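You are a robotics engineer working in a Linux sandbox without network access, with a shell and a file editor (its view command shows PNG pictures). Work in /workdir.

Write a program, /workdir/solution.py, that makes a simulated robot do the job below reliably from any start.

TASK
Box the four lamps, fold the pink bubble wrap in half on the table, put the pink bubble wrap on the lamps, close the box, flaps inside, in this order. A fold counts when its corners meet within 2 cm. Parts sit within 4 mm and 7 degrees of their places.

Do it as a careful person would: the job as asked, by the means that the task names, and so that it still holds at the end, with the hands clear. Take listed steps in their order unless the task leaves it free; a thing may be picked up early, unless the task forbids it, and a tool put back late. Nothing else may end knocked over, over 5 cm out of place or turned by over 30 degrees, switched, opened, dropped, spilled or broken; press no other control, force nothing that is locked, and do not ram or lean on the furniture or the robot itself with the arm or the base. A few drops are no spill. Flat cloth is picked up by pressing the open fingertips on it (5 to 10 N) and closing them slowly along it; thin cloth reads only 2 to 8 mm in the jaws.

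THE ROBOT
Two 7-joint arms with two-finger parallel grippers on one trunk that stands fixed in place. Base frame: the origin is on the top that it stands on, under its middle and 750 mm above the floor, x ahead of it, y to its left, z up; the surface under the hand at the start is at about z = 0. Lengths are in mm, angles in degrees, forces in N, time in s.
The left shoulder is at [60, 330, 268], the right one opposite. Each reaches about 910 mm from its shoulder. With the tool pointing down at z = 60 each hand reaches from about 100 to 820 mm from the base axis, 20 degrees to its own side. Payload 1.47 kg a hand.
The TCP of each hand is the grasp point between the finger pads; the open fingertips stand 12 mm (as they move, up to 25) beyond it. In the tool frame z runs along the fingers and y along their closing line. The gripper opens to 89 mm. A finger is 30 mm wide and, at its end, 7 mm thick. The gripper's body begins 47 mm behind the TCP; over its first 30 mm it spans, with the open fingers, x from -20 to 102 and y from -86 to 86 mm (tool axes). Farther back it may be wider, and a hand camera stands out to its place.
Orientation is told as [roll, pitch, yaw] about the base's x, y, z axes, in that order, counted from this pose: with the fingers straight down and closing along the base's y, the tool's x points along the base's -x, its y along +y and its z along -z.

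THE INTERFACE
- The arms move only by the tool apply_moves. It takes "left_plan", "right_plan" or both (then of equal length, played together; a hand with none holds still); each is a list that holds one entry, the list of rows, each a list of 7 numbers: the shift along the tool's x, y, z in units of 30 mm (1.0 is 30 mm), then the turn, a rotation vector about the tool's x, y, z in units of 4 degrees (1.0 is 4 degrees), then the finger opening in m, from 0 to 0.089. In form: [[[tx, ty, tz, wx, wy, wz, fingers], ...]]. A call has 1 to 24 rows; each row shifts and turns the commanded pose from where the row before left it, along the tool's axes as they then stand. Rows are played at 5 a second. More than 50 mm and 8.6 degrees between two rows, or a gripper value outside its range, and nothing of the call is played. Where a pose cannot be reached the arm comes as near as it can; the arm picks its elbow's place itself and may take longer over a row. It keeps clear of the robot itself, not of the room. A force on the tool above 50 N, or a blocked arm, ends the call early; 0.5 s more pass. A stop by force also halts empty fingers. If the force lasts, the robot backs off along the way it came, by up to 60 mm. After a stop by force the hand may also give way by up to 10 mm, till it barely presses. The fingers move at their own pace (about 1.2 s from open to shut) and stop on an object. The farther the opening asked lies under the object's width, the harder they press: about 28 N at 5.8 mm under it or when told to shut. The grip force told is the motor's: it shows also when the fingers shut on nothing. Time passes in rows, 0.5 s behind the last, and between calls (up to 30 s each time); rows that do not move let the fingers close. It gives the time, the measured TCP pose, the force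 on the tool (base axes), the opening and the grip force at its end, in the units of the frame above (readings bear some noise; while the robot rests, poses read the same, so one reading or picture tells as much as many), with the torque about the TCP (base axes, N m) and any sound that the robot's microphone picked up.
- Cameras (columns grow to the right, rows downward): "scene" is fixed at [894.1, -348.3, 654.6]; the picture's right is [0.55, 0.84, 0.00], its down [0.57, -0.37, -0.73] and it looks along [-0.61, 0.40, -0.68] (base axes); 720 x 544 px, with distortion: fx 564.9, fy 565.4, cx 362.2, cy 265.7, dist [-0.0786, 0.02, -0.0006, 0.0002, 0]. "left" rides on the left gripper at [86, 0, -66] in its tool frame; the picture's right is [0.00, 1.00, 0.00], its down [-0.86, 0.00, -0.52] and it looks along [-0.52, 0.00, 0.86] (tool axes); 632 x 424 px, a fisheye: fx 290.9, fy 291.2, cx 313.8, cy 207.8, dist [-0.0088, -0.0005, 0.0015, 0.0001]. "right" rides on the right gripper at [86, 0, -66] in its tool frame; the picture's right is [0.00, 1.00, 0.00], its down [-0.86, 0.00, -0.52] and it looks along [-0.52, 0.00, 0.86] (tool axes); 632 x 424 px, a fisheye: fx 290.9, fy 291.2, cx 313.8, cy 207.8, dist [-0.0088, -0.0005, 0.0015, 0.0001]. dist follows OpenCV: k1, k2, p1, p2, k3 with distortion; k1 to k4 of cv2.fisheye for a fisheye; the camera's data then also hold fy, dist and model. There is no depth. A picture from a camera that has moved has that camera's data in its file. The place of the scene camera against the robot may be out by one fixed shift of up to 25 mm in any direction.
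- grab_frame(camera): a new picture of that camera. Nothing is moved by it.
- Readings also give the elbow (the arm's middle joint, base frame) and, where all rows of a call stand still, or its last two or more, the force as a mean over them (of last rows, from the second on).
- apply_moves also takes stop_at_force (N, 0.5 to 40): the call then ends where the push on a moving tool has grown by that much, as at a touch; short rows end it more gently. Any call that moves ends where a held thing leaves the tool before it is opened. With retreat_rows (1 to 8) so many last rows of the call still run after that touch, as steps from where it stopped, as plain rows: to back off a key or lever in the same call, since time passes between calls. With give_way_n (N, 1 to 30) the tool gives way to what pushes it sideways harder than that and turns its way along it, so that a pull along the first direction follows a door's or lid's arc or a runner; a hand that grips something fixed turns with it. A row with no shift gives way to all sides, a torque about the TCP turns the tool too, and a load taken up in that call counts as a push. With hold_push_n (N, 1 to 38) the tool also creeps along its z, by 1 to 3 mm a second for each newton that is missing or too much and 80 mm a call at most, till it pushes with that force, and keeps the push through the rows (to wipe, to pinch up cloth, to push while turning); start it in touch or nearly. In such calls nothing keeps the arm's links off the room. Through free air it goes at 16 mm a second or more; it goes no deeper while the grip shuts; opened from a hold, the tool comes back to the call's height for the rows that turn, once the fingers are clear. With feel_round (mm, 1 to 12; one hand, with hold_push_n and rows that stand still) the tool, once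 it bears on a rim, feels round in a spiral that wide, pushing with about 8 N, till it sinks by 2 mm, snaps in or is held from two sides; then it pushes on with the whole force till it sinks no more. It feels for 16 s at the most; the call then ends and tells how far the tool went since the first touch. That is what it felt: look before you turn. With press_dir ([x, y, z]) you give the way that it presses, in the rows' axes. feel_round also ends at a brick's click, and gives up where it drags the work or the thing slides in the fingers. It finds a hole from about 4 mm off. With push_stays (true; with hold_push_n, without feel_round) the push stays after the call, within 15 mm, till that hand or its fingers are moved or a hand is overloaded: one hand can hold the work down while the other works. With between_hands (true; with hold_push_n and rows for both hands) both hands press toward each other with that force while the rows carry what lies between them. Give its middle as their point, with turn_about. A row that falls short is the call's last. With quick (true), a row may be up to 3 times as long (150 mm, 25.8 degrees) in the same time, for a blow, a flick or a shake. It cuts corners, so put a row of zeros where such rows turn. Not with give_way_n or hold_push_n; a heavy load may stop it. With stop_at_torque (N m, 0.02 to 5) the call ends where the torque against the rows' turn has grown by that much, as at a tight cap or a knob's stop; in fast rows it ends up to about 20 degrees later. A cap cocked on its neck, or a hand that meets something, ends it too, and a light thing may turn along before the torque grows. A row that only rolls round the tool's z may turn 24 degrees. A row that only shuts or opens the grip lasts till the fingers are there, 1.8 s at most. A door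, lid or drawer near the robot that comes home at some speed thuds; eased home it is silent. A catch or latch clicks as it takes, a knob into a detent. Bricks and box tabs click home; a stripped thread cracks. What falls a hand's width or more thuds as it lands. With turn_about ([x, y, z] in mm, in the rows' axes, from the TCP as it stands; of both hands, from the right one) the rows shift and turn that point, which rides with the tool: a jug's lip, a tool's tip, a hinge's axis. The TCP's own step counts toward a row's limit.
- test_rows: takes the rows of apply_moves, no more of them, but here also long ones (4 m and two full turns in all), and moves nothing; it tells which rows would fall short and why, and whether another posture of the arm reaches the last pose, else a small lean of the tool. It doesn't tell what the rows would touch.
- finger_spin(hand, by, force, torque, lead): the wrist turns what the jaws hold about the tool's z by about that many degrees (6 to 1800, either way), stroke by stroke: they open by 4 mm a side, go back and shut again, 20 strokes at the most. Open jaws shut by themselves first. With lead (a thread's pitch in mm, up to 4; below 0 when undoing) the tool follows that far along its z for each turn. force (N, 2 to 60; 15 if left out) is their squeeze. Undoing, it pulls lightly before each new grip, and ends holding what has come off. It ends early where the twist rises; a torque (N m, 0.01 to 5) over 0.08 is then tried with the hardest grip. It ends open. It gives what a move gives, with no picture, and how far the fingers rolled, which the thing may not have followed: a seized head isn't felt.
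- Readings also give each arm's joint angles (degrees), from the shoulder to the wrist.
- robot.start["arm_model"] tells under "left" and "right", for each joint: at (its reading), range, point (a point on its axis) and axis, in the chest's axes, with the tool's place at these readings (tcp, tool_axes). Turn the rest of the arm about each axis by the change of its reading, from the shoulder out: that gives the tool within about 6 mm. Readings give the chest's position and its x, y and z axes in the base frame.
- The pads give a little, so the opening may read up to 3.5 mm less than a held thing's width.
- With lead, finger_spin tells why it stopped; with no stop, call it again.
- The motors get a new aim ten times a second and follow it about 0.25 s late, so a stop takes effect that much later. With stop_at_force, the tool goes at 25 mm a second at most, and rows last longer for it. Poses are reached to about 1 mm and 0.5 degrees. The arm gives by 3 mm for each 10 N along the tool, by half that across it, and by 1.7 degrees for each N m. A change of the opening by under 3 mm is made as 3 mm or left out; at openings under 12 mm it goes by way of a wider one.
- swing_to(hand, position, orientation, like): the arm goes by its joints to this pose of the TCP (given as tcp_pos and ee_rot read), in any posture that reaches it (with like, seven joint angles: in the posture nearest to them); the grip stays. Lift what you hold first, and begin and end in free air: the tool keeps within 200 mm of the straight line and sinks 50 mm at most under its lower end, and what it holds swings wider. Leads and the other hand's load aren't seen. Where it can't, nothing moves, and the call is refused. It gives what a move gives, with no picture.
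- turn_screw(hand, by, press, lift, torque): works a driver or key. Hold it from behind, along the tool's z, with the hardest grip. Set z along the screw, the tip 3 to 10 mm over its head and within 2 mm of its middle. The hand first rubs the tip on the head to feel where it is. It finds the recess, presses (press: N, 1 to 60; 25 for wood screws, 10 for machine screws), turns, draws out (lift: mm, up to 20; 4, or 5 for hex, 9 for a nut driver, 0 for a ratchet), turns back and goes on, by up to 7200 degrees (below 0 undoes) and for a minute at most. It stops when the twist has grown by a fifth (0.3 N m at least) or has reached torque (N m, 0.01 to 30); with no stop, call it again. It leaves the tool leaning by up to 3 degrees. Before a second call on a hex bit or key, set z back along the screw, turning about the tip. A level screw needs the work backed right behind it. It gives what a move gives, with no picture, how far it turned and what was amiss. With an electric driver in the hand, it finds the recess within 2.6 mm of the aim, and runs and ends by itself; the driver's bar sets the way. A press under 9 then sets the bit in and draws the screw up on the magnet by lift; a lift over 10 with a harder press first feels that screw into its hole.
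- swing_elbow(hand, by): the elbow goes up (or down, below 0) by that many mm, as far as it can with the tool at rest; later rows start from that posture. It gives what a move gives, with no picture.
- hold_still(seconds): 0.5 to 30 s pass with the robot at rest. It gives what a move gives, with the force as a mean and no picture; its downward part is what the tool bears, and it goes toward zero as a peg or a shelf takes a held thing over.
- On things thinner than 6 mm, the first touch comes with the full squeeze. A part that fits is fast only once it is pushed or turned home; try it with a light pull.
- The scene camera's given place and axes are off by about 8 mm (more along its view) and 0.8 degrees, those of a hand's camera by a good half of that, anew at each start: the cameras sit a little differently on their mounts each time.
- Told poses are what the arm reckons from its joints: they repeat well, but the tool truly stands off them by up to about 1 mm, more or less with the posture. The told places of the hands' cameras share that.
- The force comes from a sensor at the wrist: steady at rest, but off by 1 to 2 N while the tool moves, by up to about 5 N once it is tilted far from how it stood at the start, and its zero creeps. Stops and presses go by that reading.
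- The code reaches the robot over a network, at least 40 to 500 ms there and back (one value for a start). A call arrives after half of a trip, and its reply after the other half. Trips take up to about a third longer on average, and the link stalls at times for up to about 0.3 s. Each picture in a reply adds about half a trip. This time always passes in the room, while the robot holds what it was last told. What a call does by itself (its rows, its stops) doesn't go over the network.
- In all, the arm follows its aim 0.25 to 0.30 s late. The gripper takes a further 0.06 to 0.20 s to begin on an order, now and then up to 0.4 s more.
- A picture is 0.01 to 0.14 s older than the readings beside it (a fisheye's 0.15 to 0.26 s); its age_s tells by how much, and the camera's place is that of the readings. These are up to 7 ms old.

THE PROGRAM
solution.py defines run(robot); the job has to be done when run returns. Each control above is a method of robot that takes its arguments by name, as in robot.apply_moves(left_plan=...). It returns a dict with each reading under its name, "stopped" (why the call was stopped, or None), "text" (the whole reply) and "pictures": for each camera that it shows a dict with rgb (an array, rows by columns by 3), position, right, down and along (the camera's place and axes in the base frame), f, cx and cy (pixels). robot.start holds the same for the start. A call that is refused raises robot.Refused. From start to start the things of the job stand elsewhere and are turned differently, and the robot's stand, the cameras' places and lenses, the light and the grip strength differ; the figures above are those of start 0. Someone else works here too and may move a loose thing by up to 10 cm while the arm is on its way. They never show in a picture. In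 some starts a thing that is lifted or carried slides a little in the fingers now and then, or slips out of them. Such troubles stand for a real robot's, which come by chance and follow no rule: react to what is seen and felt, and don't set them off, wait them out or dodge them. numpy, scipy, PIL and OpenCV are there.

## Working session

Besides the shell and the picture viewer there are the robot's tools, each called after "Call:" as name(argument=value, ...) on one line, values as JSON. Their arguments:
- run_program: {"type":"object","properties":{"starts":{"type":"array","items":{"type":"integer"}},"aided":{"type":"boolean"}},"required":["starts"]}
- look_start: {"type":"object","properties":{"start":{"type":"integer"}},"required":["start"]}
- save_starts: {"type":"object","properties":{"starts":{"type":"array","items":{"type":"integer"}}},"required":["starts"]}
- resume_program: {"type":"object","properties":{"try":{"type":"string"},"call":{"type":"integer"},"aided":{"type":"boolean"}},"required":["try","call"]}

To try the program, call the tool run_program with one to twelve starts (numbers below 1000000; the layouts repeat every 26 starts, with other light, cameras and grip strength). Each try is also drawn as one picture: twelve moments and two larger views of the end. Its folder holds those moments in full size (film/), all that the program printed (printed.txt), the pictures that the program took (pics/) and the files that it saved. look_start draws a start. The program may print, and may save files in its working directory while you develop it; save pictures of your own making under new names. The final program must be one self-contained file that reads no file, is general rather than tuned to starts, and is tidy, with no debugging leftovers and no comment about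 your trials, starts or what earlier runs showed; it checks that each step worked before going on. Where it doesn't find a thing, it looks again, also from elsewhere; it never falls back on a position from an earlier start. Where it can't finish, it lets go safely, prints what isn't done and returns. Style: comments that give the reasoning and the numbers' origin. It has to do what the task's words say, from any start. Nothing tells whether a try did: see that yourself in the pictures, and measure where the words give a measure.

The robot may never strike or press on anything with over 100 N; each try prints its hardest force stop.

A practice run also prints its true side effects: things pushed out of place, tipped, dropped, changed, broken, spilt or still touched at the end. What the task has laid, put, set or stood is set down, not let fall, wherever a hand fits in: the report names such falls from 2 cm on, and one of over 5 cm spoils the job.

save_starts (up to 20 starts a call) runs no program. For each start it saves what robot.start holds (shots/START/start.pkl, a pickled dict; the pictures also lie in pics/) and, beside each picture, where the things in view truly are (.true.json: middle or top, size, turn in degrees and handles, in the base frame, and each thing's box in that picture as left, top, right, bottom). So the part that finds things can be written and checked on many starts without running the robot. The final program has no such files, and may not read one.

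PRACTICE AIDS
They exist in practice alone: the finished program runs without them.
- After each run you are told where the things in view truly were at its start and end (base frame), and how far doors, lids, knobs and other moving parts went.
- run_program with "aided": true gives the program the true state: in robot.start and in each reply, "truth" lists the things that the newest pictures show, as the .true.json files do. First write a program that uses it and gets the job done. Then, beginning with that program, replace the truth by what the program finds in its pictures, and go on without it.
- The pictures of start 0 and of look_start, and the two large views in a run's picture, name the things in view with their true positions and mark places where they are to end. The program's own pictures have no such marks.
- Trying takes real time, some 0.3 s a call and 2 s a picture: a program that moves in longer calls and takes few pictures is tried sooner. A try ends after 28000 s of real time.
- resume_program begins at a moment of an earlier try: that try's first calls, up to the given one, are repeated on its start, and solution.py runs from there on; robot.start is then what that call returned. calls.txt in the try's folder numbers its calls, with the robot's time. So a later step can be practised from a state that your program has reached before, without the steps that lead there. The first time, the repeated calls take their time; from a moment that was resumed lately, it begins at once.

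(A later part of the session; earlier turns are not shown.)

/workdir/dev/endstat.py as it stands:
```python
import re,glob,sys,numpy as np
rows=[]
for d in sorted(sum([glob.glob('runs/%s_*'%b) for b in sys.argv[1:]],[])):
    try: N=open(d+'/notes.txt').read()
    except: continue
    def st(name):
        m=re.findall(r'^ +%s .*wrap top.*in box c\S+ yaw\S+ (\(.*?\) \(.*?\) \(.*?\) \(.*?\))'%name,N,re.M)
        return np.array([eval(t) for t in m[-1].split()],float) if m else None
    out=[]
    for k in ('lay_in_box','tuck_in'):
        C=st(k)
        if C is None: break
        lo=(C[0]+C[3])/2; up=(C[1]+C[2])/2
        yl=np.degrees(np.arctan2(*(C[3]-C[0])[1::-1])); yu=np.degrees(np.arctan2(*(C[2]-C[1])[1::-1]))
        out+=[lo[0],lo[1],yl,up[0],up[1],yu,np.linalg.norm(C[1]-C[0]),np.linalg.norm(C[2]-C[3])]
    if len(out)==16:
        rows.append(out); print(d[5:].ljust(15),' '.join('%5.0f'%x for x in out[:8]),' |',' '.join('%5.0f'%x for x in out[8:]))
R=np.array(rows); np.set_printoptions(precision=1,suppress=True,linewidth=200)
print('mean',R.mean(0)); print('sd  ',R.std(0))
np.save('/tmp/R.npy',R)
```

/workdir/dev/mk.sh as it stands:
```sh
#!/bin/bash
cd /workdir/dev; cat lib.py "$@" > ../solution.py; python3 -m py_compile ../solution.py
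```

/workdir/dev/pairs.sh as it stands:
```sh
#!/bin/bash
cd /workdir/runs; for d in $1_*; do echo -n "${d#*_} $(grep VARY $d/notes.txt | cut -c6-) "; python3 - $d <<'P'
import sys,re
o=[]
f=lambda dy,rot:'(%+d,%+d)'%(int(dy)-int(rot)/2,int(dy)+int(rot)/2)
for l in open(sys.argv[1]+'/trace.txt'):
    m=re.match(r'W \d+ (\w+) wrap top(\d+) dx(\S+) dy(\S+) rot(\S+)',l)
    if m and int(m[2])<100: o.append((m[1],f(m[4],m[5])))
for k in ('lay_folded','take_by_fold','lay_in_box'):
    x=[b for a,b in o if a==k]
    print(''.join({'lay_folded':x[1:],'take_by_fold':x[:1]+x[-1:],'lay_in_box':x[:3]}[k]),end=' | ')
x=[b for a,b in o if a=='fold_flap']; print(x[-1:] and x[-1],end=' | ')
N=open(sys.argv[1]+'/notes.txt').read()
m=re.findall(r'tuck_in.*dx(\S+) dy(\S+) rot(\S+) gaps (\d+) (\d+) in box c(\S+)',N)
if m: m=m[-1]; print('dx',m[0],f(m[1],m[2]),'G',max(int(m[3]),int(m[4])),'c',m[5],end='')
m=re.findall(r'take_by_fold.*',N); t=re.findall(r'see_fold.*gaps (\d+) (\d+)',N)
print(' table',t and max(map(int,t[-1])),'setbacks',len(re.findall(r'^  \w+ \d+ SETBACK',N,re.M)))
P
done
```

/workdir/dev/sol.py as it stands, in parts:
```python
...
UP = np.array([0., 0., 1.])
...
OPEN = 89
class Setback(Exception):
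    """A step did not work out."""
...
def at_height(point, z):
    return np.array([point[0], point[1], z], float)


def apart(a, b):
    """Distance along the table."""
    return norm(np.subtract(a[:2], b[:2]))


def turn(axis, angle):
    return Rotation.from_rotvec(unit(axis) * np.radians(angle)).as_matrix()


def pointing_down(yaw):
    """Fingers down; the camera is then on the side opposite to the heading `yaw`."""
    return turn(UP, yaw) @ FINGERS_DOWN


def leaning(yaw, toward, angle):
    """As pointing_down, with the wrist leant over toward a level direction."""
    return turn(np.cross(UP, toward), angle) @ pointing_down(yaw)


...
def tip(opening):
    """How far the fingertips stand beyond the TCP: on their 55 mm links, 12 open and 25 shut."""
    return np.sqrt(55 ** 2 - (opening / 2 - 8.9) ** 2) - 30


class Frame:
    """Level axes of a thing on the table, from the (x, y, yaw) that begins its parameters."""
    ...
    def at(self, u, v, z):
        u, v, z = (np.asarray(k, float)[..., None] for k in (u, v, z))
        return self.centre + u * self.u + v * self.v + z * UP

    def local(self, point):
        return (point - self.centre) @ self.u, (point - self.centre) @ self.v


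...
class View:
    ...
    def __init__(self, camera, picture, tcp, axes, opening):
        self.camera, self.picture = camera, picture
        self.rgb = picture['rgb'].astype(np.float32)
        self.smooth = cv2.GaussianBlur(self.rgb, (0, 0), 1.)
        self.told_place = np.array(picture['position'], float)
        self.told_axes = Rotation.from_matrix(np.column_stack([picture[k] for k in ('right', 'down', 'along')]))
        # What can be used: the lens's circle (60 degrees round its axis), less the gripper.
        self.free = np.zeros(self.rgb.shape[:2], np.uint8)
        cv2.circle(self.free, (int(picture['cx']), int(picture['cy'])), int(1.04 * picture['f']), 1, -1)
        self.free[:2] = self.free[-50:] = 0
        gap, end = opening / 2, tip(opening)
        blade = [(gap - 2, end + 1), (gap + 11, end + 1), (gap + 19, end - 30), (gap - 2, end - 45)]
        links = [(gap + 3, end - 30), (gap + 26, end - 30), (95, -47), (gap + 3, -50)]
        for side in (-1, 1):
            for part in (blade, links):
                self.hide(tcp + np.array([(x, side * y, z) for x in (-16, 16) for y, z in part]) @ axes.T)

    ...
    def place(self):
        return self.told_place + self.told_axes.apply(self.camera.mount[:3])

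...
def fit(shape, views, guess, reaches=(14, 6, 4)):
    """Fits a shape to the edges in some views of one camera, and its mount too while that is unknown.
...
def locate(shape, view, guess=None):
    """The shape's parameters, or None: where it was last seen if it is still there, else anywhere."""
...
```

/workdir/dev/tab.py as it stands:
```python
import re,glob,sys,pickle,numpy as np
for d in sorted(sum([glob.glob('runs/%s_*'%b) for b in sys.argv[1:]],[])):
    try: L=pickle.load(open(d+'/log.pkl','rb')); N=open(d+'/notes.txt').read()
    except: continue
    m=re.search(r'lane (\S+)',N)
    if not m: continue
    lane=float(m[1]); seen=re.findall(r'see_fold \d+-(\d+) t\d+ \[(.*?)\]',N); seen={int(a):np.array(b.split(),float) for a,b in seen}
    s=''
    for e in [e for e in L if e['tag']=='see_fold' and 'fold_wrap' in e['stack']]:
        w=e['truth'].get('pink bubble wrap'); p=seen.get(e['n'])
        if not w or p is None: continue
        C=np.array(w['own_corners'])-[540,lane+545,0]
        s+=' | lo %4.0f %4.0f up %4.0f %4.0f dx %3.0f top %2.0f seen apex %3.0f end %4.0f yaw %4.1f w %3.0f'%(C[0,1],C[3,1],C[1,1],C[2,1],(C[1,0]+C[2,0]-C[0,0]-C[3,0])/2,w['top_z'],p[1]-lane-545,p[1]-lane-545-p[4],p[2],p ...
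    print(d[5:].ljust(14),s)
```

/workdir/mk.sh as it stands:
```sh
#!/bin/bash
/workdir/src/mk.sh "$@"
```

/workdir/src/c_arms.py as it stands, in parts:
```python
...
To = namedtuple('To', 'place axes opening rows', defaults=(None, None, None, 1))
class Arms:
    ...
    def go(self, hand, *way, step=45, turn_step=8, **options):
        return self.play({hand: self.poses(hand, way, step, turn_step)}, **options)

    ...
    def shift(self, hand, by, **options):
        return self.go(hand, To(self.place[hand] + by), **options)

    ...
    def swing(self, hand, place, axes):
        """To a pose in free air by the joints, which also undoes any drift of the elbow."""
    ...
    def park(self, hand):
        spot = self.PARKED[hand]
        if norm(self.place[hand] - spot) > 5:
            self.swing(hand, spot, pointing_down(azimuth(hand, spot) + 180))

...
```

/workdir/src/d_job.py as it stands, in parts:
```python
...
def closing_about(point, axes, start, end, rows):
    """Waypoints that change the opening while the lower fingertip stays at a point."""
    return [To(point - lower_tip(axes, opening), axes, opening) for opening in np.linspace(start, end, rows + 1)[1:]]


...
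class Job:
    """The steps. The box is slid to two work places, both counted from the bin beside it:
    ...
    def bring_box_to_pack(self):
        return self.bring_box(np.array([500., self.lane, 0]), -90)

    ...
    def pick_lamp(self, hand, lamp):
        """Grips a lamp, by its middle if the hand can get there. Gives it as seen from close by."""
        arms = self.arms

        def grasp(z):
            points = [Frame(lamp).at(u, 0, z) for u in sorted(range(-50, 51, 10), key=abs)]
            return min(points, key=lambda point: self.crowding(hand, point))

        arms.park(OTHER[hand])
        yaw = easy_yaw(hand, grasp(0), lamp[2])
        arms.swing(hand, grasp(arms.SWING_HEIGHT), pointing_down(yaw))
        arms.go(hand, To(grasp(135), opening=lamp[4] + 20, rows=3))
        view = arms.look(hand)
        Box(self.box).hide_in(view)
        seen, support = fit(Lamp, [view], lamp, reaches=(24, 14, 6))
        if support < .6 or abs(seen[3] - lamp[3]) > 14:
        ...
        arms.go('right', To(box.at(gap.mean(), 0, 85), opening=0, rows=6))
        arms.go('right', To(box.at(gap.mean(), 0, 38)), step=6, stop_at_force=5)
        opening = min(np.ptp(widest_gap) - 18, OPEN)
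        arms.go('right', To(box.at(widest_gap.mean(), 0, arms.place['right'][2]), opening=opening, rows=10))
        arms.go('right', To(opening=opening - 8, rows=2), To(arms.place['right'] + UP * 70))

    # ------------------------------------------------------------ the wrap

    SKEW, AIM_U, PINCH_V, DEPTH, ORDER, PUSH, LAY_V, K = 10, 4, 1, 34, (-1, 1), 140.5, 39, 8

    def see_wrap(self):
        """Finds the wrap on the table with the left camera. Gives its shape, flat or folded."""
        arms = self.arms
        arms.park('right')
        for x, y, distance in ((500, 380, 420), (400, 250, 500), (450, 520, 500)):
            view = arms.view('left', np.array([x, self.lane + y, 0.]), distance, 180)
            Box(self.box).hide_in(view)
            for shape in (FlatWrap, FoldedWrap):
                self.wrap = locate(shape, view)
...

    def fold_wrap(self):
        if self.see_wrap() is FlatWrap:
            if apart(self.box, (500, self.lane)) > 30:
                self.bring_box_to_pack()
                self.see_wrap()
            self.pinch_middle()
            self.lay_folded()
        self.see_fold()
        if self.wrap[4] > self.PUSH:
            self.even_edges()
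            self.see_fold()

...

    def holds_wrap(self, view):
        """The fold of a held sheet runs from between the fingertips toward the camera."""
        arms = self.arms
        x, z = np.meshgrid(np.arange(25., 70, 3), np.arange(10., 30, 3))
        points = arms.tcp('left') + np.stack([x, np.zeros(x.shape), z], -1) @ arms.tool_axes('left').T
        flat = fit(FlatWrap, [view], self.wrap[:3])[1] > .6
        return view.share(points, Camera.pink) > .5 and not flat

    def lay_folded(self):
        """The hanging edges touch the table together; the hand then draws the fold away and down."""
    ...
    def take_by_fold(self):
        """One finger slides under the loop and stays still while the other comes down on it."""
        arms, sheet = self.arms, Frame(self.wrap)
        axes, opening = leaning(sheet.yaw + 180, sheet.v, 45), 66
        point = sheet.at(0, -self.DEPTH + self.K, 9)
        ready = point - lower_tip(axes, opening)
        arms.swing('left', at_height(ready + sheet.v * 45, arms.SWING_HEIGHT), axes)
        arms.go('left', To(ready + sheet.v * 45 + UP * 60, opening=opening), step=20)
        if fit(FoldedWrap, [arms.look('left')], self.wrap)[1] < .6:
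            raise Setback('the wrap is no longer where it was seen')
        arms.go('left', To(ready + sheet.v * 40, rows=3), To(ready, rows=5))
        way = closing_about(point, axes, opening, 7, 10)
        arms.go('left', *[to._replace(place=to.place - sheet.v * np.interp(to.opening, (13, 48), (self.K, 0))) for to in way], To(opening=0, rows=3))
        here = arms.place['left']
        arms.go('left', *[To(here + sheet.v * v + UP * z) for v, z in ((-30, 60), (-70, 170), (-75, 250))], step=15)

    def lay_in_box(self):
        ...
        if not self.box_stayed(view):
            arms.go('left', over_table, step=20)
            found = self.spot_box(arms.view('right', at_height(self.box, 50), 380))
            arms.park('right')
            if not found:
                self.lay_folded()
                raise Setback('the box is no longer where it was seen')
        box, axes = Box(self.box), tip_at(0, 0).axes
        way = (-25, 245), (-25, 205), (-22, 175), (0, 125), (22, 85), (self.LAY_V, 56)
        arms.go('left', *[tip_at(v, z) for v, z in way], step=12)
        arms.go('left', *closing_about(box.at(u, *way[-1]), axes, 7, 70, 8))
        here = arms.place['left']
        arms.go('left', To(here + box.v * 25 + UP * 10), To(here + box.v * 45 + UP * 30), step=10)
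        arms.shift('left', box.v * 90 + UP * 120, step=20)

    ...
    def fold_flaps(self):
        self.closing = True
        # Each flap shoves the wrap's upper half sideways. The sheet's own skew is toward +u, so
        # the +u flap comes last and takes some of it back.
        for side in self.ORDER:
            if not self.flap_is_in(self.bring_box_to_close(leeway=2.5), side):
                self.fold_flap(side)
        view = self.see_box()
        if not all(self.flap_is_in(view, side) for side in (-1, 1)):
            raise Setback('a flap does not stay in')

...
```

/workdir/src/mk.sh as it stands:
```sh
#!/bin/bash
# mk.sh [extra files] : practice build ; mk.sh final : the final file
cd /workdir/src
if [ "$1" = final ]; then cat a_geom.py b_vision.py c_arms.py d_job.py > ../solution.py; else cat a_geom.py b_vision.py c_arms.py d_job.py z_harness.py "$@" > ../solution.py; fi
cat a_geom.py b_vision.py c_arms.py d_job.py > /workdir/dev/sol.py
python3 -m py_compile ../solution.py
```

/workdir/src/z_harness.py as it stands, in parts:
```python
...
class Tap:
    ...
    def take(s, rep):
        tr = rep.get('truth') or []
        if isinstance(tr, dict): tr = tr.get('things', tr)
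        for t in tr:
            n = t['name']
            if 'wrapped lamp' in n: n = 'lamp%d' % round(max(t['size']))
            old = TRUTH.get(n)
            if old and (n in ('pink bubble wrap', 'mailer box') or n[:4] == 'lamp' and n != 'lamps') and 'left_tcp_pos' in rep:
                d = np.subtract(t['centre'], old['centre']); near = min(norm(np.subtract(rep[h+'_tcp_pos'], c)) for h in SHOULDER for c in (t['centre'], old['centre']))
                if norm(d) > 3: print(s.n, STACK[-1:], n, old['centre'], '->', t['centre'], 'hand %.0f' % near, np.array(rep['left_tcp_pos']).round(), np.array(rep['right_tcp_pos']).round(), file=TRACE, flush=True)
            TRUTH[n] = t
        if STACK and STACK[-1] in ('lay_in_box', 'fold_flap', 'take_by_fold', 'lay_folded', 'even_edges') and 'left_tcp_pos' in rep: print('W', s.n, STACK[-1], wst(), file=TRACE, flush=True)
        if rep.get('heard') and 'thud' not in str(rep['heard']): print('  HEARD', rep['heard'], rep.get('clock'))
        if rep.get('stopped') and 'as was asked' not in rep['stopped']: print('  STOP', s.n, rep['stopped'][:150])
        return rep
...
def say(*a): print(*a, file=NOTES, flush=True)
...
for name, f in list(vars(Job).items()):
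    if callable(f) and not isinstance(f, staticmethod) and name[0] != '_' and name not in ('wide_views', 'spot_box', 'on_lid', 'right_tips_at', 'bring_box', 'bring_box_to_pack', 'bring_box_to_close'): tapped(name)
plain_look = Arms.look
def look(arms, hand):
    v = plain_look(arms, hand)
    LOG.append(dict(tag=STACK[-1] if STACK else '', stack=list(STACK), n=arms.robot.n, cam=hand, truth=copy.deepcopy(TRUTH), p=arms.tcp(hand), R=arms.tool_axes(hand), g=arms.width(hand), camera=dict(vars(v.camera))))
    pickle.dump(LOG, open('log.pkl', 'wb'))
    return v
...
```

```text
truly, at the start (base frame, mm): mailer box middle [404.0, -272.0, 30.0], turned 26.0 degrees; long wrapped lamp middle [320.0, 158.0, 21.0], turned -83.0 degrees; short wrapped lamp middle [300.0, 71.0, 21.0], turned -90.0 degrees; long wrapped lamp middle [310.0, 10.0, 21.0], turned -88.0 degrees; long wrapped lamp middle [295.0, -81.0, 21.0], turned -73.0 degrees; pink bubble wrap middle [540.0, 15.0, 2.0], its own corners [[458.0, 170.0, 2.0], [457.0, -140.0, 3.0], [622.0, -140.0, 2.0], [623.0, 170.0, 2.0]], 100% lying open; table top [350.0, -50.0, 0.0], turned -90.0 degrees; lamps top [404.0, -272.0, 45.0], turned 26.0 degrees; mailer box tuck flap middle [284.0, -26.0, 74.0], turned to 68.0 degrees (shut 90.0, open 0.0); mailer box lid middle [325.0, -110.0, 60.0], turned to 180.9 degrees (shut 0.0, open 180.0); mailer box right flap middle [522.0, -212.0, 76.0], turned to 152.1 degrees (shut 0.0, open 180.0); mailer box left flap middle [279.0, -330.0, 58.0], turned to 180.1 degrees (shut 0.0, open 180.0); white weighing tray middle [295.0, 258.0, 13.0], turned -90.0 degrees; green pass sticker middle [350.0, 358.0, 1.0], turned -70.0 degrees; green pass sticker middle [300.0, 355.0, 1.0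], turned -80.0 degrees; sticker sheet middle [300.0, 355.0, 0.0], turned -86.0 degrees
truly, at the end (base frame, mm): mailer box middle [480.0, -177.0, 30.0], turned 0.0 degrees; long wrapped lamp middle [552.0, -179.0, 24.0], turned 1.0 degrees; short wrapped lamp middle [462.0, -179.0, 24.0], turned -3.0 degrees; long wrapped lamp middle [509.0, -180.0, 24.0], turned -2.0 degrees; long wrapped lamp middle [408.0, -178.0, 24.0], turned 4.0 degrees; pink bubble wrap middle [480.0, -185.0, 49.0], its own corners [[402.0, -252.0, 39.0], [400.0, -261.0, 41.0], [563.0, -241.0, 50.0], [567.0, -256.0, 45.0]], 49% lying open; table top [350.0, -50.0, 0.0], turned -90.0 degrees; lamps top [480.0, -177.0, 45.0], turned 0.0 degrees; mailer box left flap middle [418.0, -175.0, 59.0], turned to 1.0 degrees (shut 0.0, open 180.0); mailer box lid middle [480.0, -175.0, 62.0], turned to 0.4 degrees (shut 0.0, open 180.0); mailer box right flap middle [543.0, -175.0, 59.0], turned to 1.0 degrees (shut 0.0, open 180.0); parcel scale tare button middle [238.0, 491.0, 19.0], slid to -0.0 (shut 0.0, open 2.0); parcel scale middle [345.0, 565.0, 9.0], turned -90.0 degrees; green pass sticker middle [250.0, 351.0, 1.0], turned -90.0 degrees; green pass sticker middle [300.0, 355.0, 1.0], turned -80.0 degrees; sticker sheet middle [300.0, 355.0, 0.0], turned -86.0 degrees
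truly, parts that move: mailer box tuck flap turns from 90 (shut) to 0 (open) degrees: 68 at the start, 20.6 to 87.5 on the way, 87.5 at the end; mailer box lid turns from 0 (shut) to 180 (open) degrees: 180.9 at the start, 0.4 to 186.7 on the way, 0.4 at the end; mailer box right flap turns from 0 (shut) to 180 (open) degrees: 152.1 at the start, -0 to 152.7 on the way, 1 at the end; mailer box left flap turns from 0 (shut) to 180 (open) degrees: 180.1 at the start, -0 to 180.6 on the way, 1 at the end; parcel scale tare button slides from 0 (shut) to 2 (open) mm: -0 at the start, -0 to -0 on the way, -0 at the end
Done.
END wrap top57 dx-2 dy+2 rot+23 gaps 9 16 in box c(0,-8) yaw-1 (

start 1161: the program ran to its end; ended at 537 s after 289 calls; force stops 0; side effects: none; picture: runs/072_start1161/film.png
truly, at the start (base frame, mm): mailer box middle [308.0, -190.0, 30.0], turned -4.0 degrees; long wrapped lamp middle [290.0, 257.0, 21.0], turned -88.0 degrees; short wrapped lamp middle [310.0, 180.0, 21.0], turned -88.0 degrees; long wrapped lamp middle [276.0, 110.0, 21.0], turned -85.0 degrees; long wrapped lamp middle [216.0, 10.0, 21.0], turned -84.0 degrees; pink bubble wrap middle [540.0, 115.0, 2.0], its own corners [[458.0, 270.0, 2.0], [458.0, -40.0, 3.0], [622.0, -40.0, 2.0], [623.0, 270.0, 2.0]], 100% lying open; table top [350.0, 50.0, 0.0], turned -90.0 degrees; lamps top [308.0, -190.0, 45.0], turned -4.0 degrees; mailer box lid middle [322.0, -11.0, 60.0], turned to 180.9 degrees (shut 0.0, open 180.0); mailer box right flap middle [441.0, -197.0, 76.0], turned to 152.1 degrees (shut 0.0, open 180.0); mailer box tuck flap middle [328.0, 83.0, 74.0], turned to 68.0 degrees (shut 90.0, open 0.0); marker pen middle [460.0, 470.0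, 9.0], turned -70.0 degrees; white weighing tray middle [295.0, 358.0, 13.0], turned -90.0 degrees; green pass sticker middle [350.0, 458.0, 1.0], turned -70.0 degrees; green pass sticker middle [300.0, 455.0, 1.0], turned -80.0 degrees; sticker sheet middle [300.0, 455.0, 0.0], turned -86.0 degrees
truly, at the end (base frame, mm): mailer box middle [481.0, -76.0, 30.0], turned 0.0 degrees; long wrapped lamp middle [553.0, -76.0, 24.0], turned 2.0 degrees; short wrapped lamp middle [463.0, -78.0, 24.0], turned -2.0 degrees; long wrapped lamp middle [510.0, -78.0, 24.0], turned -1.0 degrees; long wrapped lamp middle [409.0, -76.0, 24.0], turned 4.0 degrees; pink bubble wrap middle [484.0, -76.0, 49.0], its own corners [[410.0, -143.0, 41.0], [405.0, -158.0, 44.0], [568.0, -137.0, 50.0], [575.0, -141.0, 45.0]], 51% lying open; table top [350.0, 50.0, 0.0], turned -90.0 degrees; lamps top [481.0, -76.0, 45.0], turned 0.0 degrees; mailer box left flap middle [418.0, -74.0, 59.0], turned to 1.0 degrees (shut 0.0, open 180.0); mailer box lid middle [481.0, -74.0, 62.0], turned to 0.5 degrees (shut 0.0, open 180.0); mailer box right flap middle [544.0, -73.0, 59.0], turned to 1.0 degrees (shut 0.0, open 180.0); parcel scale tare button middle [238.0, 591.0, 19.0], slid to -0.0 (shut 0.0, open 2.0); parcel scale middle [345.0, 665.0, 9.0], turned -90.0 degrees; green pass sticker middle [250.0, 451.0, 1.0], turned -90.0 degrees; green pass sticker middle [300.0, 455.0, 1.0], turned -80.0 degrees; sticker sheet middle [300.0, 455.0, 0.0], turned -86.0 degrees
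truly, parts that move: mailer box lid turns from 0 (shut) to 180 (open) degrees: 180.9 at the start, 0.1 to 186.8 on the way, 0.5 at the end; mailer box right flap turns from 0 (shut) to 180 (open) degrees: 152.1 at the start, -0 to 152.7 on the way, 1 at the end; mailer box tuck flap turns from 90 (shut) to 0 (open) degrees: 68 at the start, 0 to 87.7 on the way, 87.6 at the end; parcel scale tare button slides from 0 (shut) to 2 (open) mm: -0 at the start, -0 to -0 on the way, -0 at the end; mailer box left flap turns from 0 (shut) to 180 (open) degrees: 180.1 at the start, -0 to 180.6 on the way, 1 at the end
Done.
END wrap top57 dx-6 dy-5 rot+18 gaps 16 9 in box c(3,0) yaw0 (-7
```

```bash
cd /workdir; dev/pairs.sh 072; python3 dev/tab.py 072; python3 dev/endstat.py 072; grep -h "see_fold" runs/072*/notes.txt | cut -c1-140 | uniq | head -40
```

```text
start1150 10 2.0 (-17,-11)(-12,-7) | (-12,-7)(-9,-2) | (-15,+1)(-21,-10)(-6,+4) | (-3,+11) | dx -6 (-8,+10) G 14 c (0,3) table 16 setbacks 0
start1151 10 2.0 (-21,-9)(-13,-3) | (-13,-3)(-11,+1) | (-13,+1)(-15,-3)(-1,+15) | (+0,+10) | dx -7 (-4,+6) G 11 c (-3,-3) table 13 setbacks 0
start1152 10 2.0 (-11,-8)(-9,-6) | (-9,-6)(-10,-6) | (-13,-3)(-14,-10)(-5,+1) | (+1,+7) | dx -4 (-5,+7) G 10 c (2,1) table 13 setbacks 0
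start1153 10 1.0 (-11,-9)(-11,-9) | (-11,-9)(-8,-3) | (-9,-3)(-12,-10)(+0,+7) | (+4,+12) | dx -6 (+1,+10) G 13 c (4,2) table 15 setbacks 0
start1154 10 1.0 (-18,-9)(-8,+0) | (+0,+12)(-10,+2) | (-14,+6)(-18,-4)(-5,+9) | (-1,+17) | dx -2 (-7,+15) G 17 c (-1,-1) table 15 setbacks 0
start1155 10 2.0 (-18,-17)(-10,-9) | (-10,-9)(-9,-6) | (-16,-4)(-18,-10)(-12,-2) | (-6,+6) | dx -6 (-12,+4) G 14 c (1,1) table 18 setbacks 0
start1156 10 1.0 (-18,-8)(-5,+7) | (-2,+10)(-13,+1) | (-13,+1)(-14,-5)(-5,+7) | (-3,+15) | dx -1 (-7,+15) G 17 c (3,-3) table 13 setbacks 0
start1157 10 1.0 (-18,-13)(-12,-7) | (-12,-7)(-11,-1) | (-10,-1)(-16,-11)(-8,+0) | (-2,+14) | dx -2 (-8,+12) G 13 c (5,4) table 14 setbacks 0
start1158 10 2.0 (-11,-11)(-4,-2) | (-4,-2)(-10,-8) | (-15,-8)(-10,-1)(-9,+1) | (-8,+4) | dx -0 (-11,+3) G 12 c (4,-6) table 12 setbacks 0
start1159 10 1.0 (-18,-13)(-12,-8) | (-12,-8)(-12,-4) | (-15,+0)(-19,-12)(-8,+0) | (-3,+11) | dx -6 (-6,+8) G 12 c (0,1) table 16 setbacks 0
start1160 10 1.0 (-20,-10)(-10,-1) | (+0,+11)(-12,+0) | (-10,+2)(-12,+0)(-6,+6) | (-5,+15) | dx -2 (-9,+13) G 16 c (0,-8) table 14 setbacks 0
start1161 10 2.0 (-14,-17)(-9,-11) | (-9,-11)(-9,-9) | (-15,-8)(-19,-13)(-13,-6) | (-9,+5) | dx -6 (-14,+4) G 16 c (3,0) table 19 setbacks 0
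072_start1150   | lo -116 -125 up -128 -132 dx -10 top 46 seen apex   6 end -131 yaw -0.9 w 177
072_start1151   | lo -119 -125 up -132 -128 dx  -2 top 45 seen apex   6 end -132 yaw  1.2 w 173
072_start1152   | lo -118 -121 up -127 -127 dx  -8 top 44 seen apex  10 end -128 yaw  0.2 w 175
072_start1153   | lo -120 -124 up -131 -133 dx -10 top 45 seen apex   7 end -132 yaw  0.6 w 177
072_start1154   | lo -116 -126 up -116 -112 dx  -4 top 44 seen apex  11 end -120 yaw -2.1 w 175
072_start1155   | lo -115 -122 up -126 -132 dx -14 top 46 seen apex   8 end -130 yaw -1.0 w 180
072_start1156   | lo -119 -126 up -122 -115 dx  -4 top 44 seen apex   8 end -124 yaw  0.0 w 175
072_start1157   | lo -120 -123 up -132 -130 dx  -8 top 46 seen apex   7 end -130 yaw  1.0 w 176
072_start1158   | lo -117 -125 up -121 -127 dx -10 top 42 seen apex  14 end -123 yaw -1.3 w 179
072_start1159   | lo -117 -124 up -129 -132 dx -10 top 46 seen apex   8 end -129 yaw -0.7 w 178
072_start1160   | lo -119 -125 up -118 -113 dx  -6 top 44 seen apex  10 end -121 yaw -1.0 w 176
072_start1161   | lo -117 -123 up -126 -134 dx -16 top 46 seen apex   8 end -129 yaw -1.2 w 181
072_start1150       6   -69    -4    -4   -70    -0    12    12  |     7   -66    -2     0   -64     5    10    14
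072_start1151       6   -76    -3     6   -69     3     4    16  |    -0   -73    -3    -8   -72     1    10    11
072_start1152      11   -73    -1     6   -74     2     7     8  |    10   -68     2     5   -68     7     9    11
072_start1153      12   -72     0     5   -68     3     9    12  |    12   -70     2     4   -64     5     8    14
072_start1154       6   -74    -4     0   -71     1     8    13  |     2   -71    -3     0   -66     6     8    18
072_start1155       6   -70    -3    -2   -78     0    14     9  |     8   -66    -1     2   -70     5    14    10
072_start1156       8   -73    -2     1   -72     2     9    12  |     6   -74    -2     5   -69     7     9    18
072_start1157      12   -68     0     5   -72     4    11     9  |    10   -66     0     8   -64     8    10    14
072_start1158      10   -76    -1     8   -80     3    10     6  |     8   -74    -1     6   -78     4    12     7
072_start1159       9   -68    -2    -1   -72     1    13    11  |     9   -66     1     2   -66     7    10    13
072_start1160       7   -78    -2     0   -76     2     9    11  |     4   -77    -1     2   -74     7     9    17
072_start1161      10   -68    -1    -1   -78     1    17    13  |    12   -66     1     6   -71     8    16    10
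mean [  8.6 -72.   -2.    2.  -73.2   2.   10.4  11.    7.4 -69.7  -0.6   2.7 -68.5   5.8  10.5  13.1]
sd   [2.3 3.1 1.3 3.8 3.8 1.2 3.3 2.5 3.5 3.8 1.6 4.1 4.3 1.8 2.3 3.3]
  see_fold 183-187 t318 [535.1 388.3  -0.9 177.  136.8] w69.9 wrap top46 dx-8 dy-10 rot+5 gaps 16 12
  see_fold 212-216 t366 [534.9 388.2  -0.7 176.7 136.9] w69.9 wrap top46 dx-8 dy-10 rot+5 gaps 16 12
  see_fold 189-193 t311 [533.4 436.8   1.2 172.7 137.4] w69.5 wrap top45 dx-0 dy-8 rot+10 gaps 13 5
  see_fold 218-222 t355 [533.5 436.6   1.4 172.7 137.4] w69.5 wrap top45 dx-0 dy-8 rot+10 gaps 13 5
  see_fold 183-187 t357 [534.8 340.3   0.2 175.3 138.7] w70.0 wrap top44 dx-8 dy-8 rot+3 gaps 13 10
  see_fold 212-216 t408 [534.9 340.1   0.3 174.6 138.9] w70.0 wrap top44 dx-8 dy-8 rot+3 gaps 13 10
  see_fold 193-197 t330 [534.3 288.1   0.6 176.7 139.3] w69.7 wrap top45 dx-9 dy-10 rot+2 gaps 15 14
  see_fold 222-226 t375 [534.  288.    0.8 176.2 139.5] w69.7 wrap top45 dx-9 dy-10 rot+2 gaps 15 14
  see_fold 183-187 t303 [536.7 343.3  -2.1 175.3 131.5] w69.6 wrap top44 dx-4 dy+6 rot+13 gaps 6 15
  see_fold 212-216 t346 [536.6 343.6  -1.7 174.9 132.1] w69.6 wrap top44 dx-4 dy+6 rot+13 gaps 6 15
  see_fold 198-202 t299 [532.9 243.9  -1.  179.6 137.6] w69.6 wrap top46 dx-12 dy-10 rot+1 gaps 18 16
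  see_fold 227-231 t339 [533.2 244.2  -1.  178.8 138.2] w69.6 wrap top46 dx-12 dy-10 rot+1 gaps 18 16
  see_fold 202-206 t374 [535.4 240.5   0.  175.  132. ] w69.7 wrap top44 dx-3 dy+4 rot+13 gaps 6 13
  see_fold 231-235 t423 [535.4 240.6   0.  174.6 132.4] w69.7 wrap top44 dx-3 dy+4 rot+13 gaps 6 13
  see_fold 203-207 t373 [533.2 335.    1.  175.9 137.4] w69.7 wrap top46 dx-7 dy-10 rot+5 gaps 14 11
  see_fold 232-236 t422 [533.2 334.7   1.1 175.3 137.7] w69.7 wrap top46 dx-7 dy-10 rot+5 gaps 14 11
  see_fold 200-204 t340 [533.7 344.5  -1.3 178.6 136.8] w69.9 wrap top42 dx-10 dy-3 rot+2 gaps 12 11
  see_fold 229-233 t388 [533.7 344.6  -1.3 177.8 137.1] w69.9 wrap top42 dx-10 dy-3 rot+2 gaps 12 11
  see_fold 183-187 t271 [533.8 293.   -0.7 177.8 137.3] w69.7 wrap top46 dx-8 dy-10 rot+4 gaps 16 12
  see_fold 212-216 t312 [533.8 293.1  -0.5 177.2 137.6] w69.7 wrap top46 dx-8 dy-10 rot+4 gaps 16 12
  see_fold 184-188 t298 [537.5 243.5  -1.  176.2 130.7] w70.0 wrap top44 dx-6 dy+6 rot+11 gaps 8 14
  see_fold 213-217 t340 [537.3 243.7  -0.8 176.  131.3] w70.0 wrap top44 dx-6 dy+6 rot+11 gaps 8 14
  see_fold 184-188 t290 [533.8 344.4  -1.2 180.7 137.6] w69.6 wrap top46 dx-14 dy-10 rot-2 gaps 18 19
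  see_fold 213-217 t331 [533.7 344.4  -1.2 180.1 137.9] w69.6 wrap top46 dx-14 dy-10 rot-2 gaps 18 19
```

```bash
cd /workdir; grep -l "even_edges" runs/*/notes.txt | while read f; do echo "== $f"; grep -E "^ +(see_fold|even_edges)" $f | cut -c1-150 | head -4; done | head -90
```

```text
== runs/048_start0/notes.txt
  see_fold 181-185 t300 [533.5 340.2   2.2 172.6 135.7] w69.5 wrap top44 dx-1 dy-8 rot+12 gaps 14 5
  even_edges 185-191 t312  wrap top44 dx+0 dy+8 rot+16 gaps 5 18 boxerr [ 0.  -0.8  0.2] le180 li184 ri152 tu68
  see_fold 191-195 t316 [530.2 374.6   2.2 173.6 132. ] w88.7 wrap top44 dx+0 dy+8 rot+16 gaps 5 18
  see_fold 220-224 t358 [529.8 375.4   2.2 174.1 132.6] w88.7 wrap top44 dx+0 dy+8 rot+16 gaps 5 18
== runs/048_start1/notes.txt
  see_fold 184-188 t328 [537.6 247.9   4.5 174.1 135.4] w69.6 wrap top45 dx+11 dy-3 rot+20 gaps 18 14
  even_edges 188-194 t341  wrap top45 dx+13 dy+7 rot+24 gaps 16 23 boxerr [ 0.8 -1.1  0.5] le180 li185 ri152 tu68
  see_fold 194-198 t346 [529.1 281.7   6.2 174.5 134.1] w88.4 wrap top45 dx+13 dy+7 rot+24 gaps 16 23
  see_fold 223-227 t391 [529.3 282.4   6.2 174.6 134.5] w88.4 wrap top45 dx+13 dy+7 rot+24 gaps 16 23
== runs/048_start2/notes.txt
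  see_fold 175-179 t295 [541.8 343.1   2.5 174.4 134.4] w70.6 wrap top44 dx+11 dy+4 rot+20 gaps 14 18
  even_edges 179-185 t308  wrap top44 dx+12 dy+8 rot+23 gaps 15 24 boxerr [ 0.8 -1.  -0.2] le180 li184 ri152 tu68
  see_fold 185-189 t312 [536.2 379.4   3.8 174.2 133.1] w88.5 wrap top44 dx+12 dy+8 rot+23 gaps 15 24
  see_fold 214-218 t355 [535.7 379.7   4.1 174.2 133.5] w88.5 wrap top44 dx+12 dy+8 rot+23 gaps 15 24
== runs/048_start20/notes.txt
  see_fold 183-187 t288 [539.3 446.1  -0.6 174.3 134.4] w70.5 wrap top43 dx+1 dy+6 rot+15 gaps 6 14
  even_edges 187-193 t302  wrap top43 dx+0 dy+9 rot+18 gaps 5 19 boxerr [-0.1 -0.   0.2] le180 li185 ri152 tu68
  see_fold 193-197 t306 [538.5 482.9  -0.3 172.8 132.8] w88.4 wrap top43 dx+0 dy+9 rot+18 gaps 5 19
  see_fold 222-226 t347 [538.3 484.9  -0.2 173.7 134.7] w88.4 wrap top43 dx+0 dy+9 rot+18 gaps 5 19
== runs/048_start4/notes.txt
  see_fold 183-187 t295 [540.6 447.6   3.2 176.5 134.5] w70.3 wrap top45 dx+16 dy+6 rot+25 gaps 19 24
  even_edges 187-193 t307  wrap top46 dx+16 dy+8 rot+27 gaps 19 26 boxerr [-1.1 -0.4 -0.2] le180 li185 ri152 tu68
  see_fold 193-197 t312 [529.9 482.1   6.5 176.7 134.2] w88.8 wrap top46 dx+16 dy+8 rot+27 gaps 19 26
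  see_fold 222-226 t355 [530.3 482.8   6.7 176.7 134.6] w88.8 wrap top46 dx+16 dy+8 rot+27 gaps 19 26
== runs/048_start5/notes.txt
  see_fold 195-199 t302 [532.7 245.3   0.7 175.5 136.9] w69.7 wrap top46 dx-8 dy-10 rot+3 gaps 14 12
  even_edges 199-205 t314  wrap top46 dx-4 dy+9 rot+10 gaps 8 16 boxerr [-0.1 -0.8  0.6] le180 li184 ri152 tu68
  see_fold 205-209 t318 [529.4 278.3   1.7 174.6 131.4] w88.8 wrap top46 dx-4 dy+9 rot+10 gaps 8 16
  see_fold 234-238 t358 [529.1 279.1   1.7 175.  132.1] w88.8 wrap top46 dx-4 dy+9 rot+10 gaps 8 16
== runs/048_start7/notes.txt
  see_fold 183-187 t301 [536.6 434.6   5.7 174.9 134.9] w70.4 wrap top44 dx+12 dy-0 rot+21 gaps 18 17
  even_edges 187-193 t313  wrap top44 dx+14 dy+6 rot+26 gaps 17 24 boxerr [-0.3 -0.4 -0.3] le180 li184 ri152 tu68
  see_fold 193-197 t318 [526.9 467.8   7.6 175.  133.7] w88.7 wrap top44 dx+14 dy+6 rot+26 gaps 17 24
  see_fold 222-226 t362 [527.  467.9   7.7 175.3 134.3] w88.7 wrap top44 dx+14 dy+6 rot+26 gaps 17 24
== runs/048_start8/notes.txt
  see_fold 181-185 t279 [536.3 339.2   5.4 172.9 135.7] w69.8 wrap top44 dx+9 dy-4 rot+17 gaps 16 11
  even_edges 185-191 t292  wrap top43 dx+10 dy+6 rot+22 gaps 14 21 boxerr [-0.6  0.4 -0.4] le180 li186 ri152 tu68
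  see_fold 191-195 t296 [529.3 372.9   6.  173.1 132.8] w88.9 wrap top43 dx+10 dy+6 rot+22 gaps 14 21
  see_fold 220-224 t336 [529.1 373.5   6.1 173.4 133.3] w88.9 wrap top43 dx+10 dy+6 rot+22 gaps 14 21
== runs/048_start9/notes.txt
  see_fold 191-195 t313 [537.2 288.    4.  171.7 139. ] w70.0 wrap top45 dx+8 dy-16 rot+17 gaps 27 12
  even_edges 195-201 t326  wrap top45 dx+12 dy+8 rot+23 gaps 15 24 boxerr [ 0.4 -0.1 -0.3] le180 li185 ri152 tu68
  see_fold 201-205 t330 [538.2 320.1   3.2 174.5 133.3] w88.4 wrap top45 dx+12 dy+8 rot+23 gaps 15 24
  see_fold 230-234 t374 [537.4 320.3   3.7 174.9 133.7] w88.4 wrap top45 dx+12 dy+8 rot+23 gaps 15 24
== runs/049_start17/notes.txt
  see_fold 182-186 t364 [534.1 331.    2.8 172.8 135.8] w69.6 wrap top43 dx-2 dy-8 rot+9 gaps 13 6
  even_edges 186-192 t379  wrap top43 dx-2 dy+2 rot+11 gaps 6 10 boxerr [-1.1 -0.1 -0.4] le180 li186 ri152 tu68
  see_fold 192-196 t384 [534.7 365.3   1.9 173.1 131.4] w88.8 wrap top43 dx-2 dy+2 rot+11 gaps 6 10
  see_fold 221-225 t436 [534.3 365.8   2.2 173.6 131.9] w88.8 wrap top43 dx-2 dy+2 rot+11 gaps 6 10
== runs/049_start25/notes.txt
  see_fold 183-187 t280 [533.  341.9   0.7 173.4 135.5] w69.6 wrap top46 dx-4 dy-8 rot+11 gaps 15 6
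  even_edges 187-193 t292  wrap top44 dx-2 dy+9 rot+14 gaps 6 17 boxerr [-0.9 -0.   0.3] le180 li184 ri152 tu68
  see_fold 193-197 t295 [530.4 376.8   1.  173.7 131.8] w88.8 wrap top44 dx-2 dy+9 rot+14 gaps 6 17
  see_fold 222-226 t334 [529.8 377.4   1.2 173.9 132.2] w88.8 wrap top44 dx-2 dy+9 rot+14 gaps 6 17
== runs/049_start7/notes.txt
  see_fold 183-187 t298 [533.7 428.    4.1 173.2 139.2] w70.0 wrap top44 dx-3 dy-10 rot+11 gaps 16 7
  even_edges 187-193 t310  wrap top44 dx-3 dy+3 rot+12 gaps 7 12 boxerr [-0.8 -0.  -0.6] le180 li183 ri152 tu68
  see_fold 193-197 t314 [534.6 463.6   1.9 174.  132.9] w88.7 wrap top44 dx-3 dy+3 rot+12 gaps 7 12
  see_fold 222-226 t356 [534.5 464.2   2.  174.3 133.8] w88.7 wrap top44 dx-3 dy+3 rot+12 gaps 7 12
== runs/053_start629/notes.txt
  see_fold 201-205 t386 [532.9 237.    5.1 174.1 135.3] w70.3 wrap top44 dx-4 dy-6 rot+9 gaps 13 7
  even_edges 205-211 t401  wrap top44 dx-4 dy+10 rot+15 gaps 7 20 boxerr [-1.1 -0.4  0.5] le180 li184 ri152 tu68
  see_fold 211-215 t406 [528.8 269.7   5.  173.8 132.8] w88.3 wrap top44 dx-4 dy+10 rot+15 gaps 7 20
  see_fold 240-244 t455 [528.4 270.3   5.3 174.  133.3] w88.3 wrap top44 dx-4 dy+10 rot+15 gaps 7 20
== runs/053_start737/notes.txt
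  see_fold 199-203 t367 [534.7 289.3   3.5 172.3 137.9] w70.4 wrap top43 dx-2 dy-8 rot+10 gaps 13 6
  even_edges 203-209 t382  wrap top44 dx-2 dy+6 rot+13 gaps 5 14 boxerr [-1.1 -0.4  0.2] le180 li184 ri152 tu68
  see_fold 209-213 t387 [538.2 329.1  -0.1 174.3 133.5] w88.7 wrap top44 dx-2 dy+6 rot+13 gaps 5 14
  see_fold 238-242 t436 [538.2 329.6   0.1 174.5 133.9] w88.7 wrap top44 dx-2 dy+6 rot+13 gaps 5 14
== runs/053_start791/notes.txt
  see_fold 227-231 t368 [537.4 242.9   3.7 173.6 134.5] w69.7 wrap top43 dx+5 dy+4 rot+20 gaps 10 16
  even_edges 231-237 t381  wrap top44 dx+6 dy+7 rot+22 gaps 9 20 boxerr [-1.   1.1 -0.2] le180 li185 ri158 tu68
  see_fold 237-241 t385 [528.1 278.1   5.6 174.2 134.7] w88.7 wrap top44 dx+6 dy+7 rot+22 gaps 9 20
  see_fold 266-270 t427 [527.8 278.5   5.8 174.6 135.1] w88.7 wrap top44 dx+6 dy+7 rot+22 gaps 9 20
```

```bash
cd /workdir; cp src/d_job.py dev/d_job_072.py; python3 - <<'P'
s=open('src/d_job.py').read()
def rep(old,new):
    global s
    assert s.count(old)==1,(s.count(old),old)
    s=s.replace(old,new)
rep("""    SKEW, AIM_U, PINCH_V, DEPTH, ORDER, PUSH, LAY_V, K = 10, 4, 1, 34, (-1, 1), 140.5, 39, 8

""","""    PINCH_V = 2

""")
old=s[s.index("    def fold_wrap(self):"):s.index("    def holds_wrap(self")]
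new='''    def fold_place(self):
        """Where the fold is let go: the sheet then lies beyond the open lid (410 from the lane)."""
        return Frame([540, self.lane + 545, 0])

    def fold_wrap(self):
        if self.see_wrap() is FlatWrap:
            if apart(self.box, (500, self.lane)) > 30:
                self.bring_box_to_pack()
                self.see_wrap()
            self.pinch_middle()
            self.lay_folded()
        self.see_fold()
        # The lower half stays as it was laid, its edge 121 from the place of the fold, so what shows
        # beyond is the upper half's overhang. Over 30 means that the whole sheet has been shifted.
        overhang = -121 - self.fold_place().local(Frame(self.wrap).at(0, -self.wrap[4], 0))[1]
        if 12.5 < overhang < 30:
            self.push_edge_back(overhang - 7)
            self.see_fold()
        # Square on each other the halves show 172 wide and 135 long; with corners 20 apart, 185 or 143.
        if self.wrap[3] > 185 or self.wrap[4] > 143:
            self.take_by_fold()
            self.lay_folded()
            raise Setback('the corners did not meet, so it was laid down anew')

    def push_edge_back(self, distance):
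        """The shut fingers (7 from their middle to their face) push on the upper half's edge, which rolls back."""
        arms, sheet = self.arms, Frame(self.wrap)
        start = sheet.at(0, -self.wrap[4] - 22, tip(0))
        arms.swing('left', at_height(start, arms.SWING_HEIGHT), pointing_down(sheet.yaw + 180))
        arms.go('left', To(start + UP * 10, opening=0, rows=6))
        arms.go('left', To(start - UP * 6), step=3, stop_at_force=3)
        arms.shift('left', UP * .5 + sheet.v * (22 - 7 + distance), step=3)
        clear = arms.place['left'] - sheet.v * 12
        arms.go('left', To(clear + UP * 5), To(at_height(clear, 120)), To(opening=OPEN))

    def see_fold(self):
        """Looks at the folded wrap from straight above."""
        self.arms.park('right')
        view = self.arms.view('left', Frame(self.wrap).at(0, -75, 0), 280, 180)
        pose = locate(FoldedWrap, view, self.wrap)
        if pose is None:
            raise Setback('the wrap does not lie folded')
        self.wrap = pose

    def pinch_middle(self):
        """Pinched up in its middle, the sheet hangs in two halves."""
        arms = self.arms
        # The sheet bends more easily one way: pinched square, its halves hang about 3 mm askew for
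        # each degree that the jaws lack of this turn.
        turned = 180 + 9.5
        arms.swing('left', at_height(self.wrap, arms.SWING_HEIGHT), pointing_down(self.wrap[2] + turned))
        pose = locate(FlatWrap, arms.look('left'), self.wrap)
        if pose is None or apart(pose, self.wrap) > 30:
            raise Setback('the wrap is no longer where it was seen')
        # The loop of the fold takes its length from the upper half (-v), so that is made 4 the longer.
        self.wrap, spot, opening = pose, Frame(pose).at(0, self.PINCH_V, 0), 60
        arms.go('left', To(spot + UP * 80, pointing_down(pose[2] + turned), opening), To(spot + UP * (tip(opening) + 14)))
        arms.go('left', To(spot + UP * (tip(opening) - 5)), step=3, stop_at_force=3)
        seen, support = fit(FlatWrap, [arms.look('left')], pose)
        if support < .35 or apart(seen, pose) > 5:
            raise Setback('the wrap is no longer where it was seen')
        # Cloth is picked up by closing slowly under a press of 5 to 10 N.
        arms.go('left', To(), To(opening=0, rows=12), To(rows=2), hold_push_n=7)
        arms.go('left', To(arms.place['left'] + UP * 180, pointing_down(180)), step=20)
        if not self.holds_wrap(arms.look('left')):
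            raise Setback('the wrap did not come up with the fingers')

'''
s=s.replace(old,new)
rep("""        arms = self.arms
        # Beyond where the open lid will lie (to 410 from the lane), and short of the other things.
        fold = Frame([540, self.lane + 545, 0])
        axes = leaning(180, fold.v, 45)
""","""        arms, fold = self.arms, self.fold_place()
        axes = leaning(180, fold.v, 45)  # any flatter, and the gripper's body would meet the table
""")
rep("""        point = sheet.at(0, -self.DEPTH + self.K, 9)
""","""        point = sheet.at(0, -26, 9)  # under the middle of the loop; the leaning finger's back is 5 lower
""")
rep("""        way = closing_about(point, axes, opening, 7, 10)
        arms.go('left', *[to._replace(place=to.place - sheet.v * np.interp(to.opening, (13, 48), (self.K, 0))) for to in way], To(opening=0, rows=3))
""","""        # The upper finger would draw the upper half back with it, so the hand goes in 8 deeper meanwhile.
        way = [to._replace(place=to.place - sheet.v * np.interp(to.opening, (13, 48), (8, 0)))
               for to in closing_about(point, axes, opening, 7, 10)]
        arms.go('left', *way, To(opening=0, rows=3))
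""")
rep("""        arms = self.arms

        u = self.AIM_U

        def tip_at(v, z):
""","""        arms, u = self.arms, 4  # off the middle, since the upper half skews to +u and the flaps centre it

        def tip_at(v, z):
""")
rep("(22, 85), (self.LAY_V, 56)","(22, 85), (39, 56)")
rep("for side in self.ORDER:","for side in (-1, 1):")
open('src/d_job.py','w').write(s)
P
cat > x/v5.py <<'P'
def vary(robot):
    rng = np.random.default_rng(int(abs(robot.start['left_tcp_pos'][0])*10+abs(robot.start['right_tcp_pos'][1])*10+robot.start['pictures']['scene']['f']*100))
    Job.PINCH_V = float(rng.choice([2, 5])); say('VARY', Job.PINCH_V)
P
sed -i "s/'lay_folded', 'even_edges'/'lay_folded', 'push_edge_back'/; s/'wide_views', 'spot_box',/'wide_views', 'fold_place', 'spot_box',/" src/z_harness.py
./mk.sh ../x/v5.py
```

```text
(no output)
```

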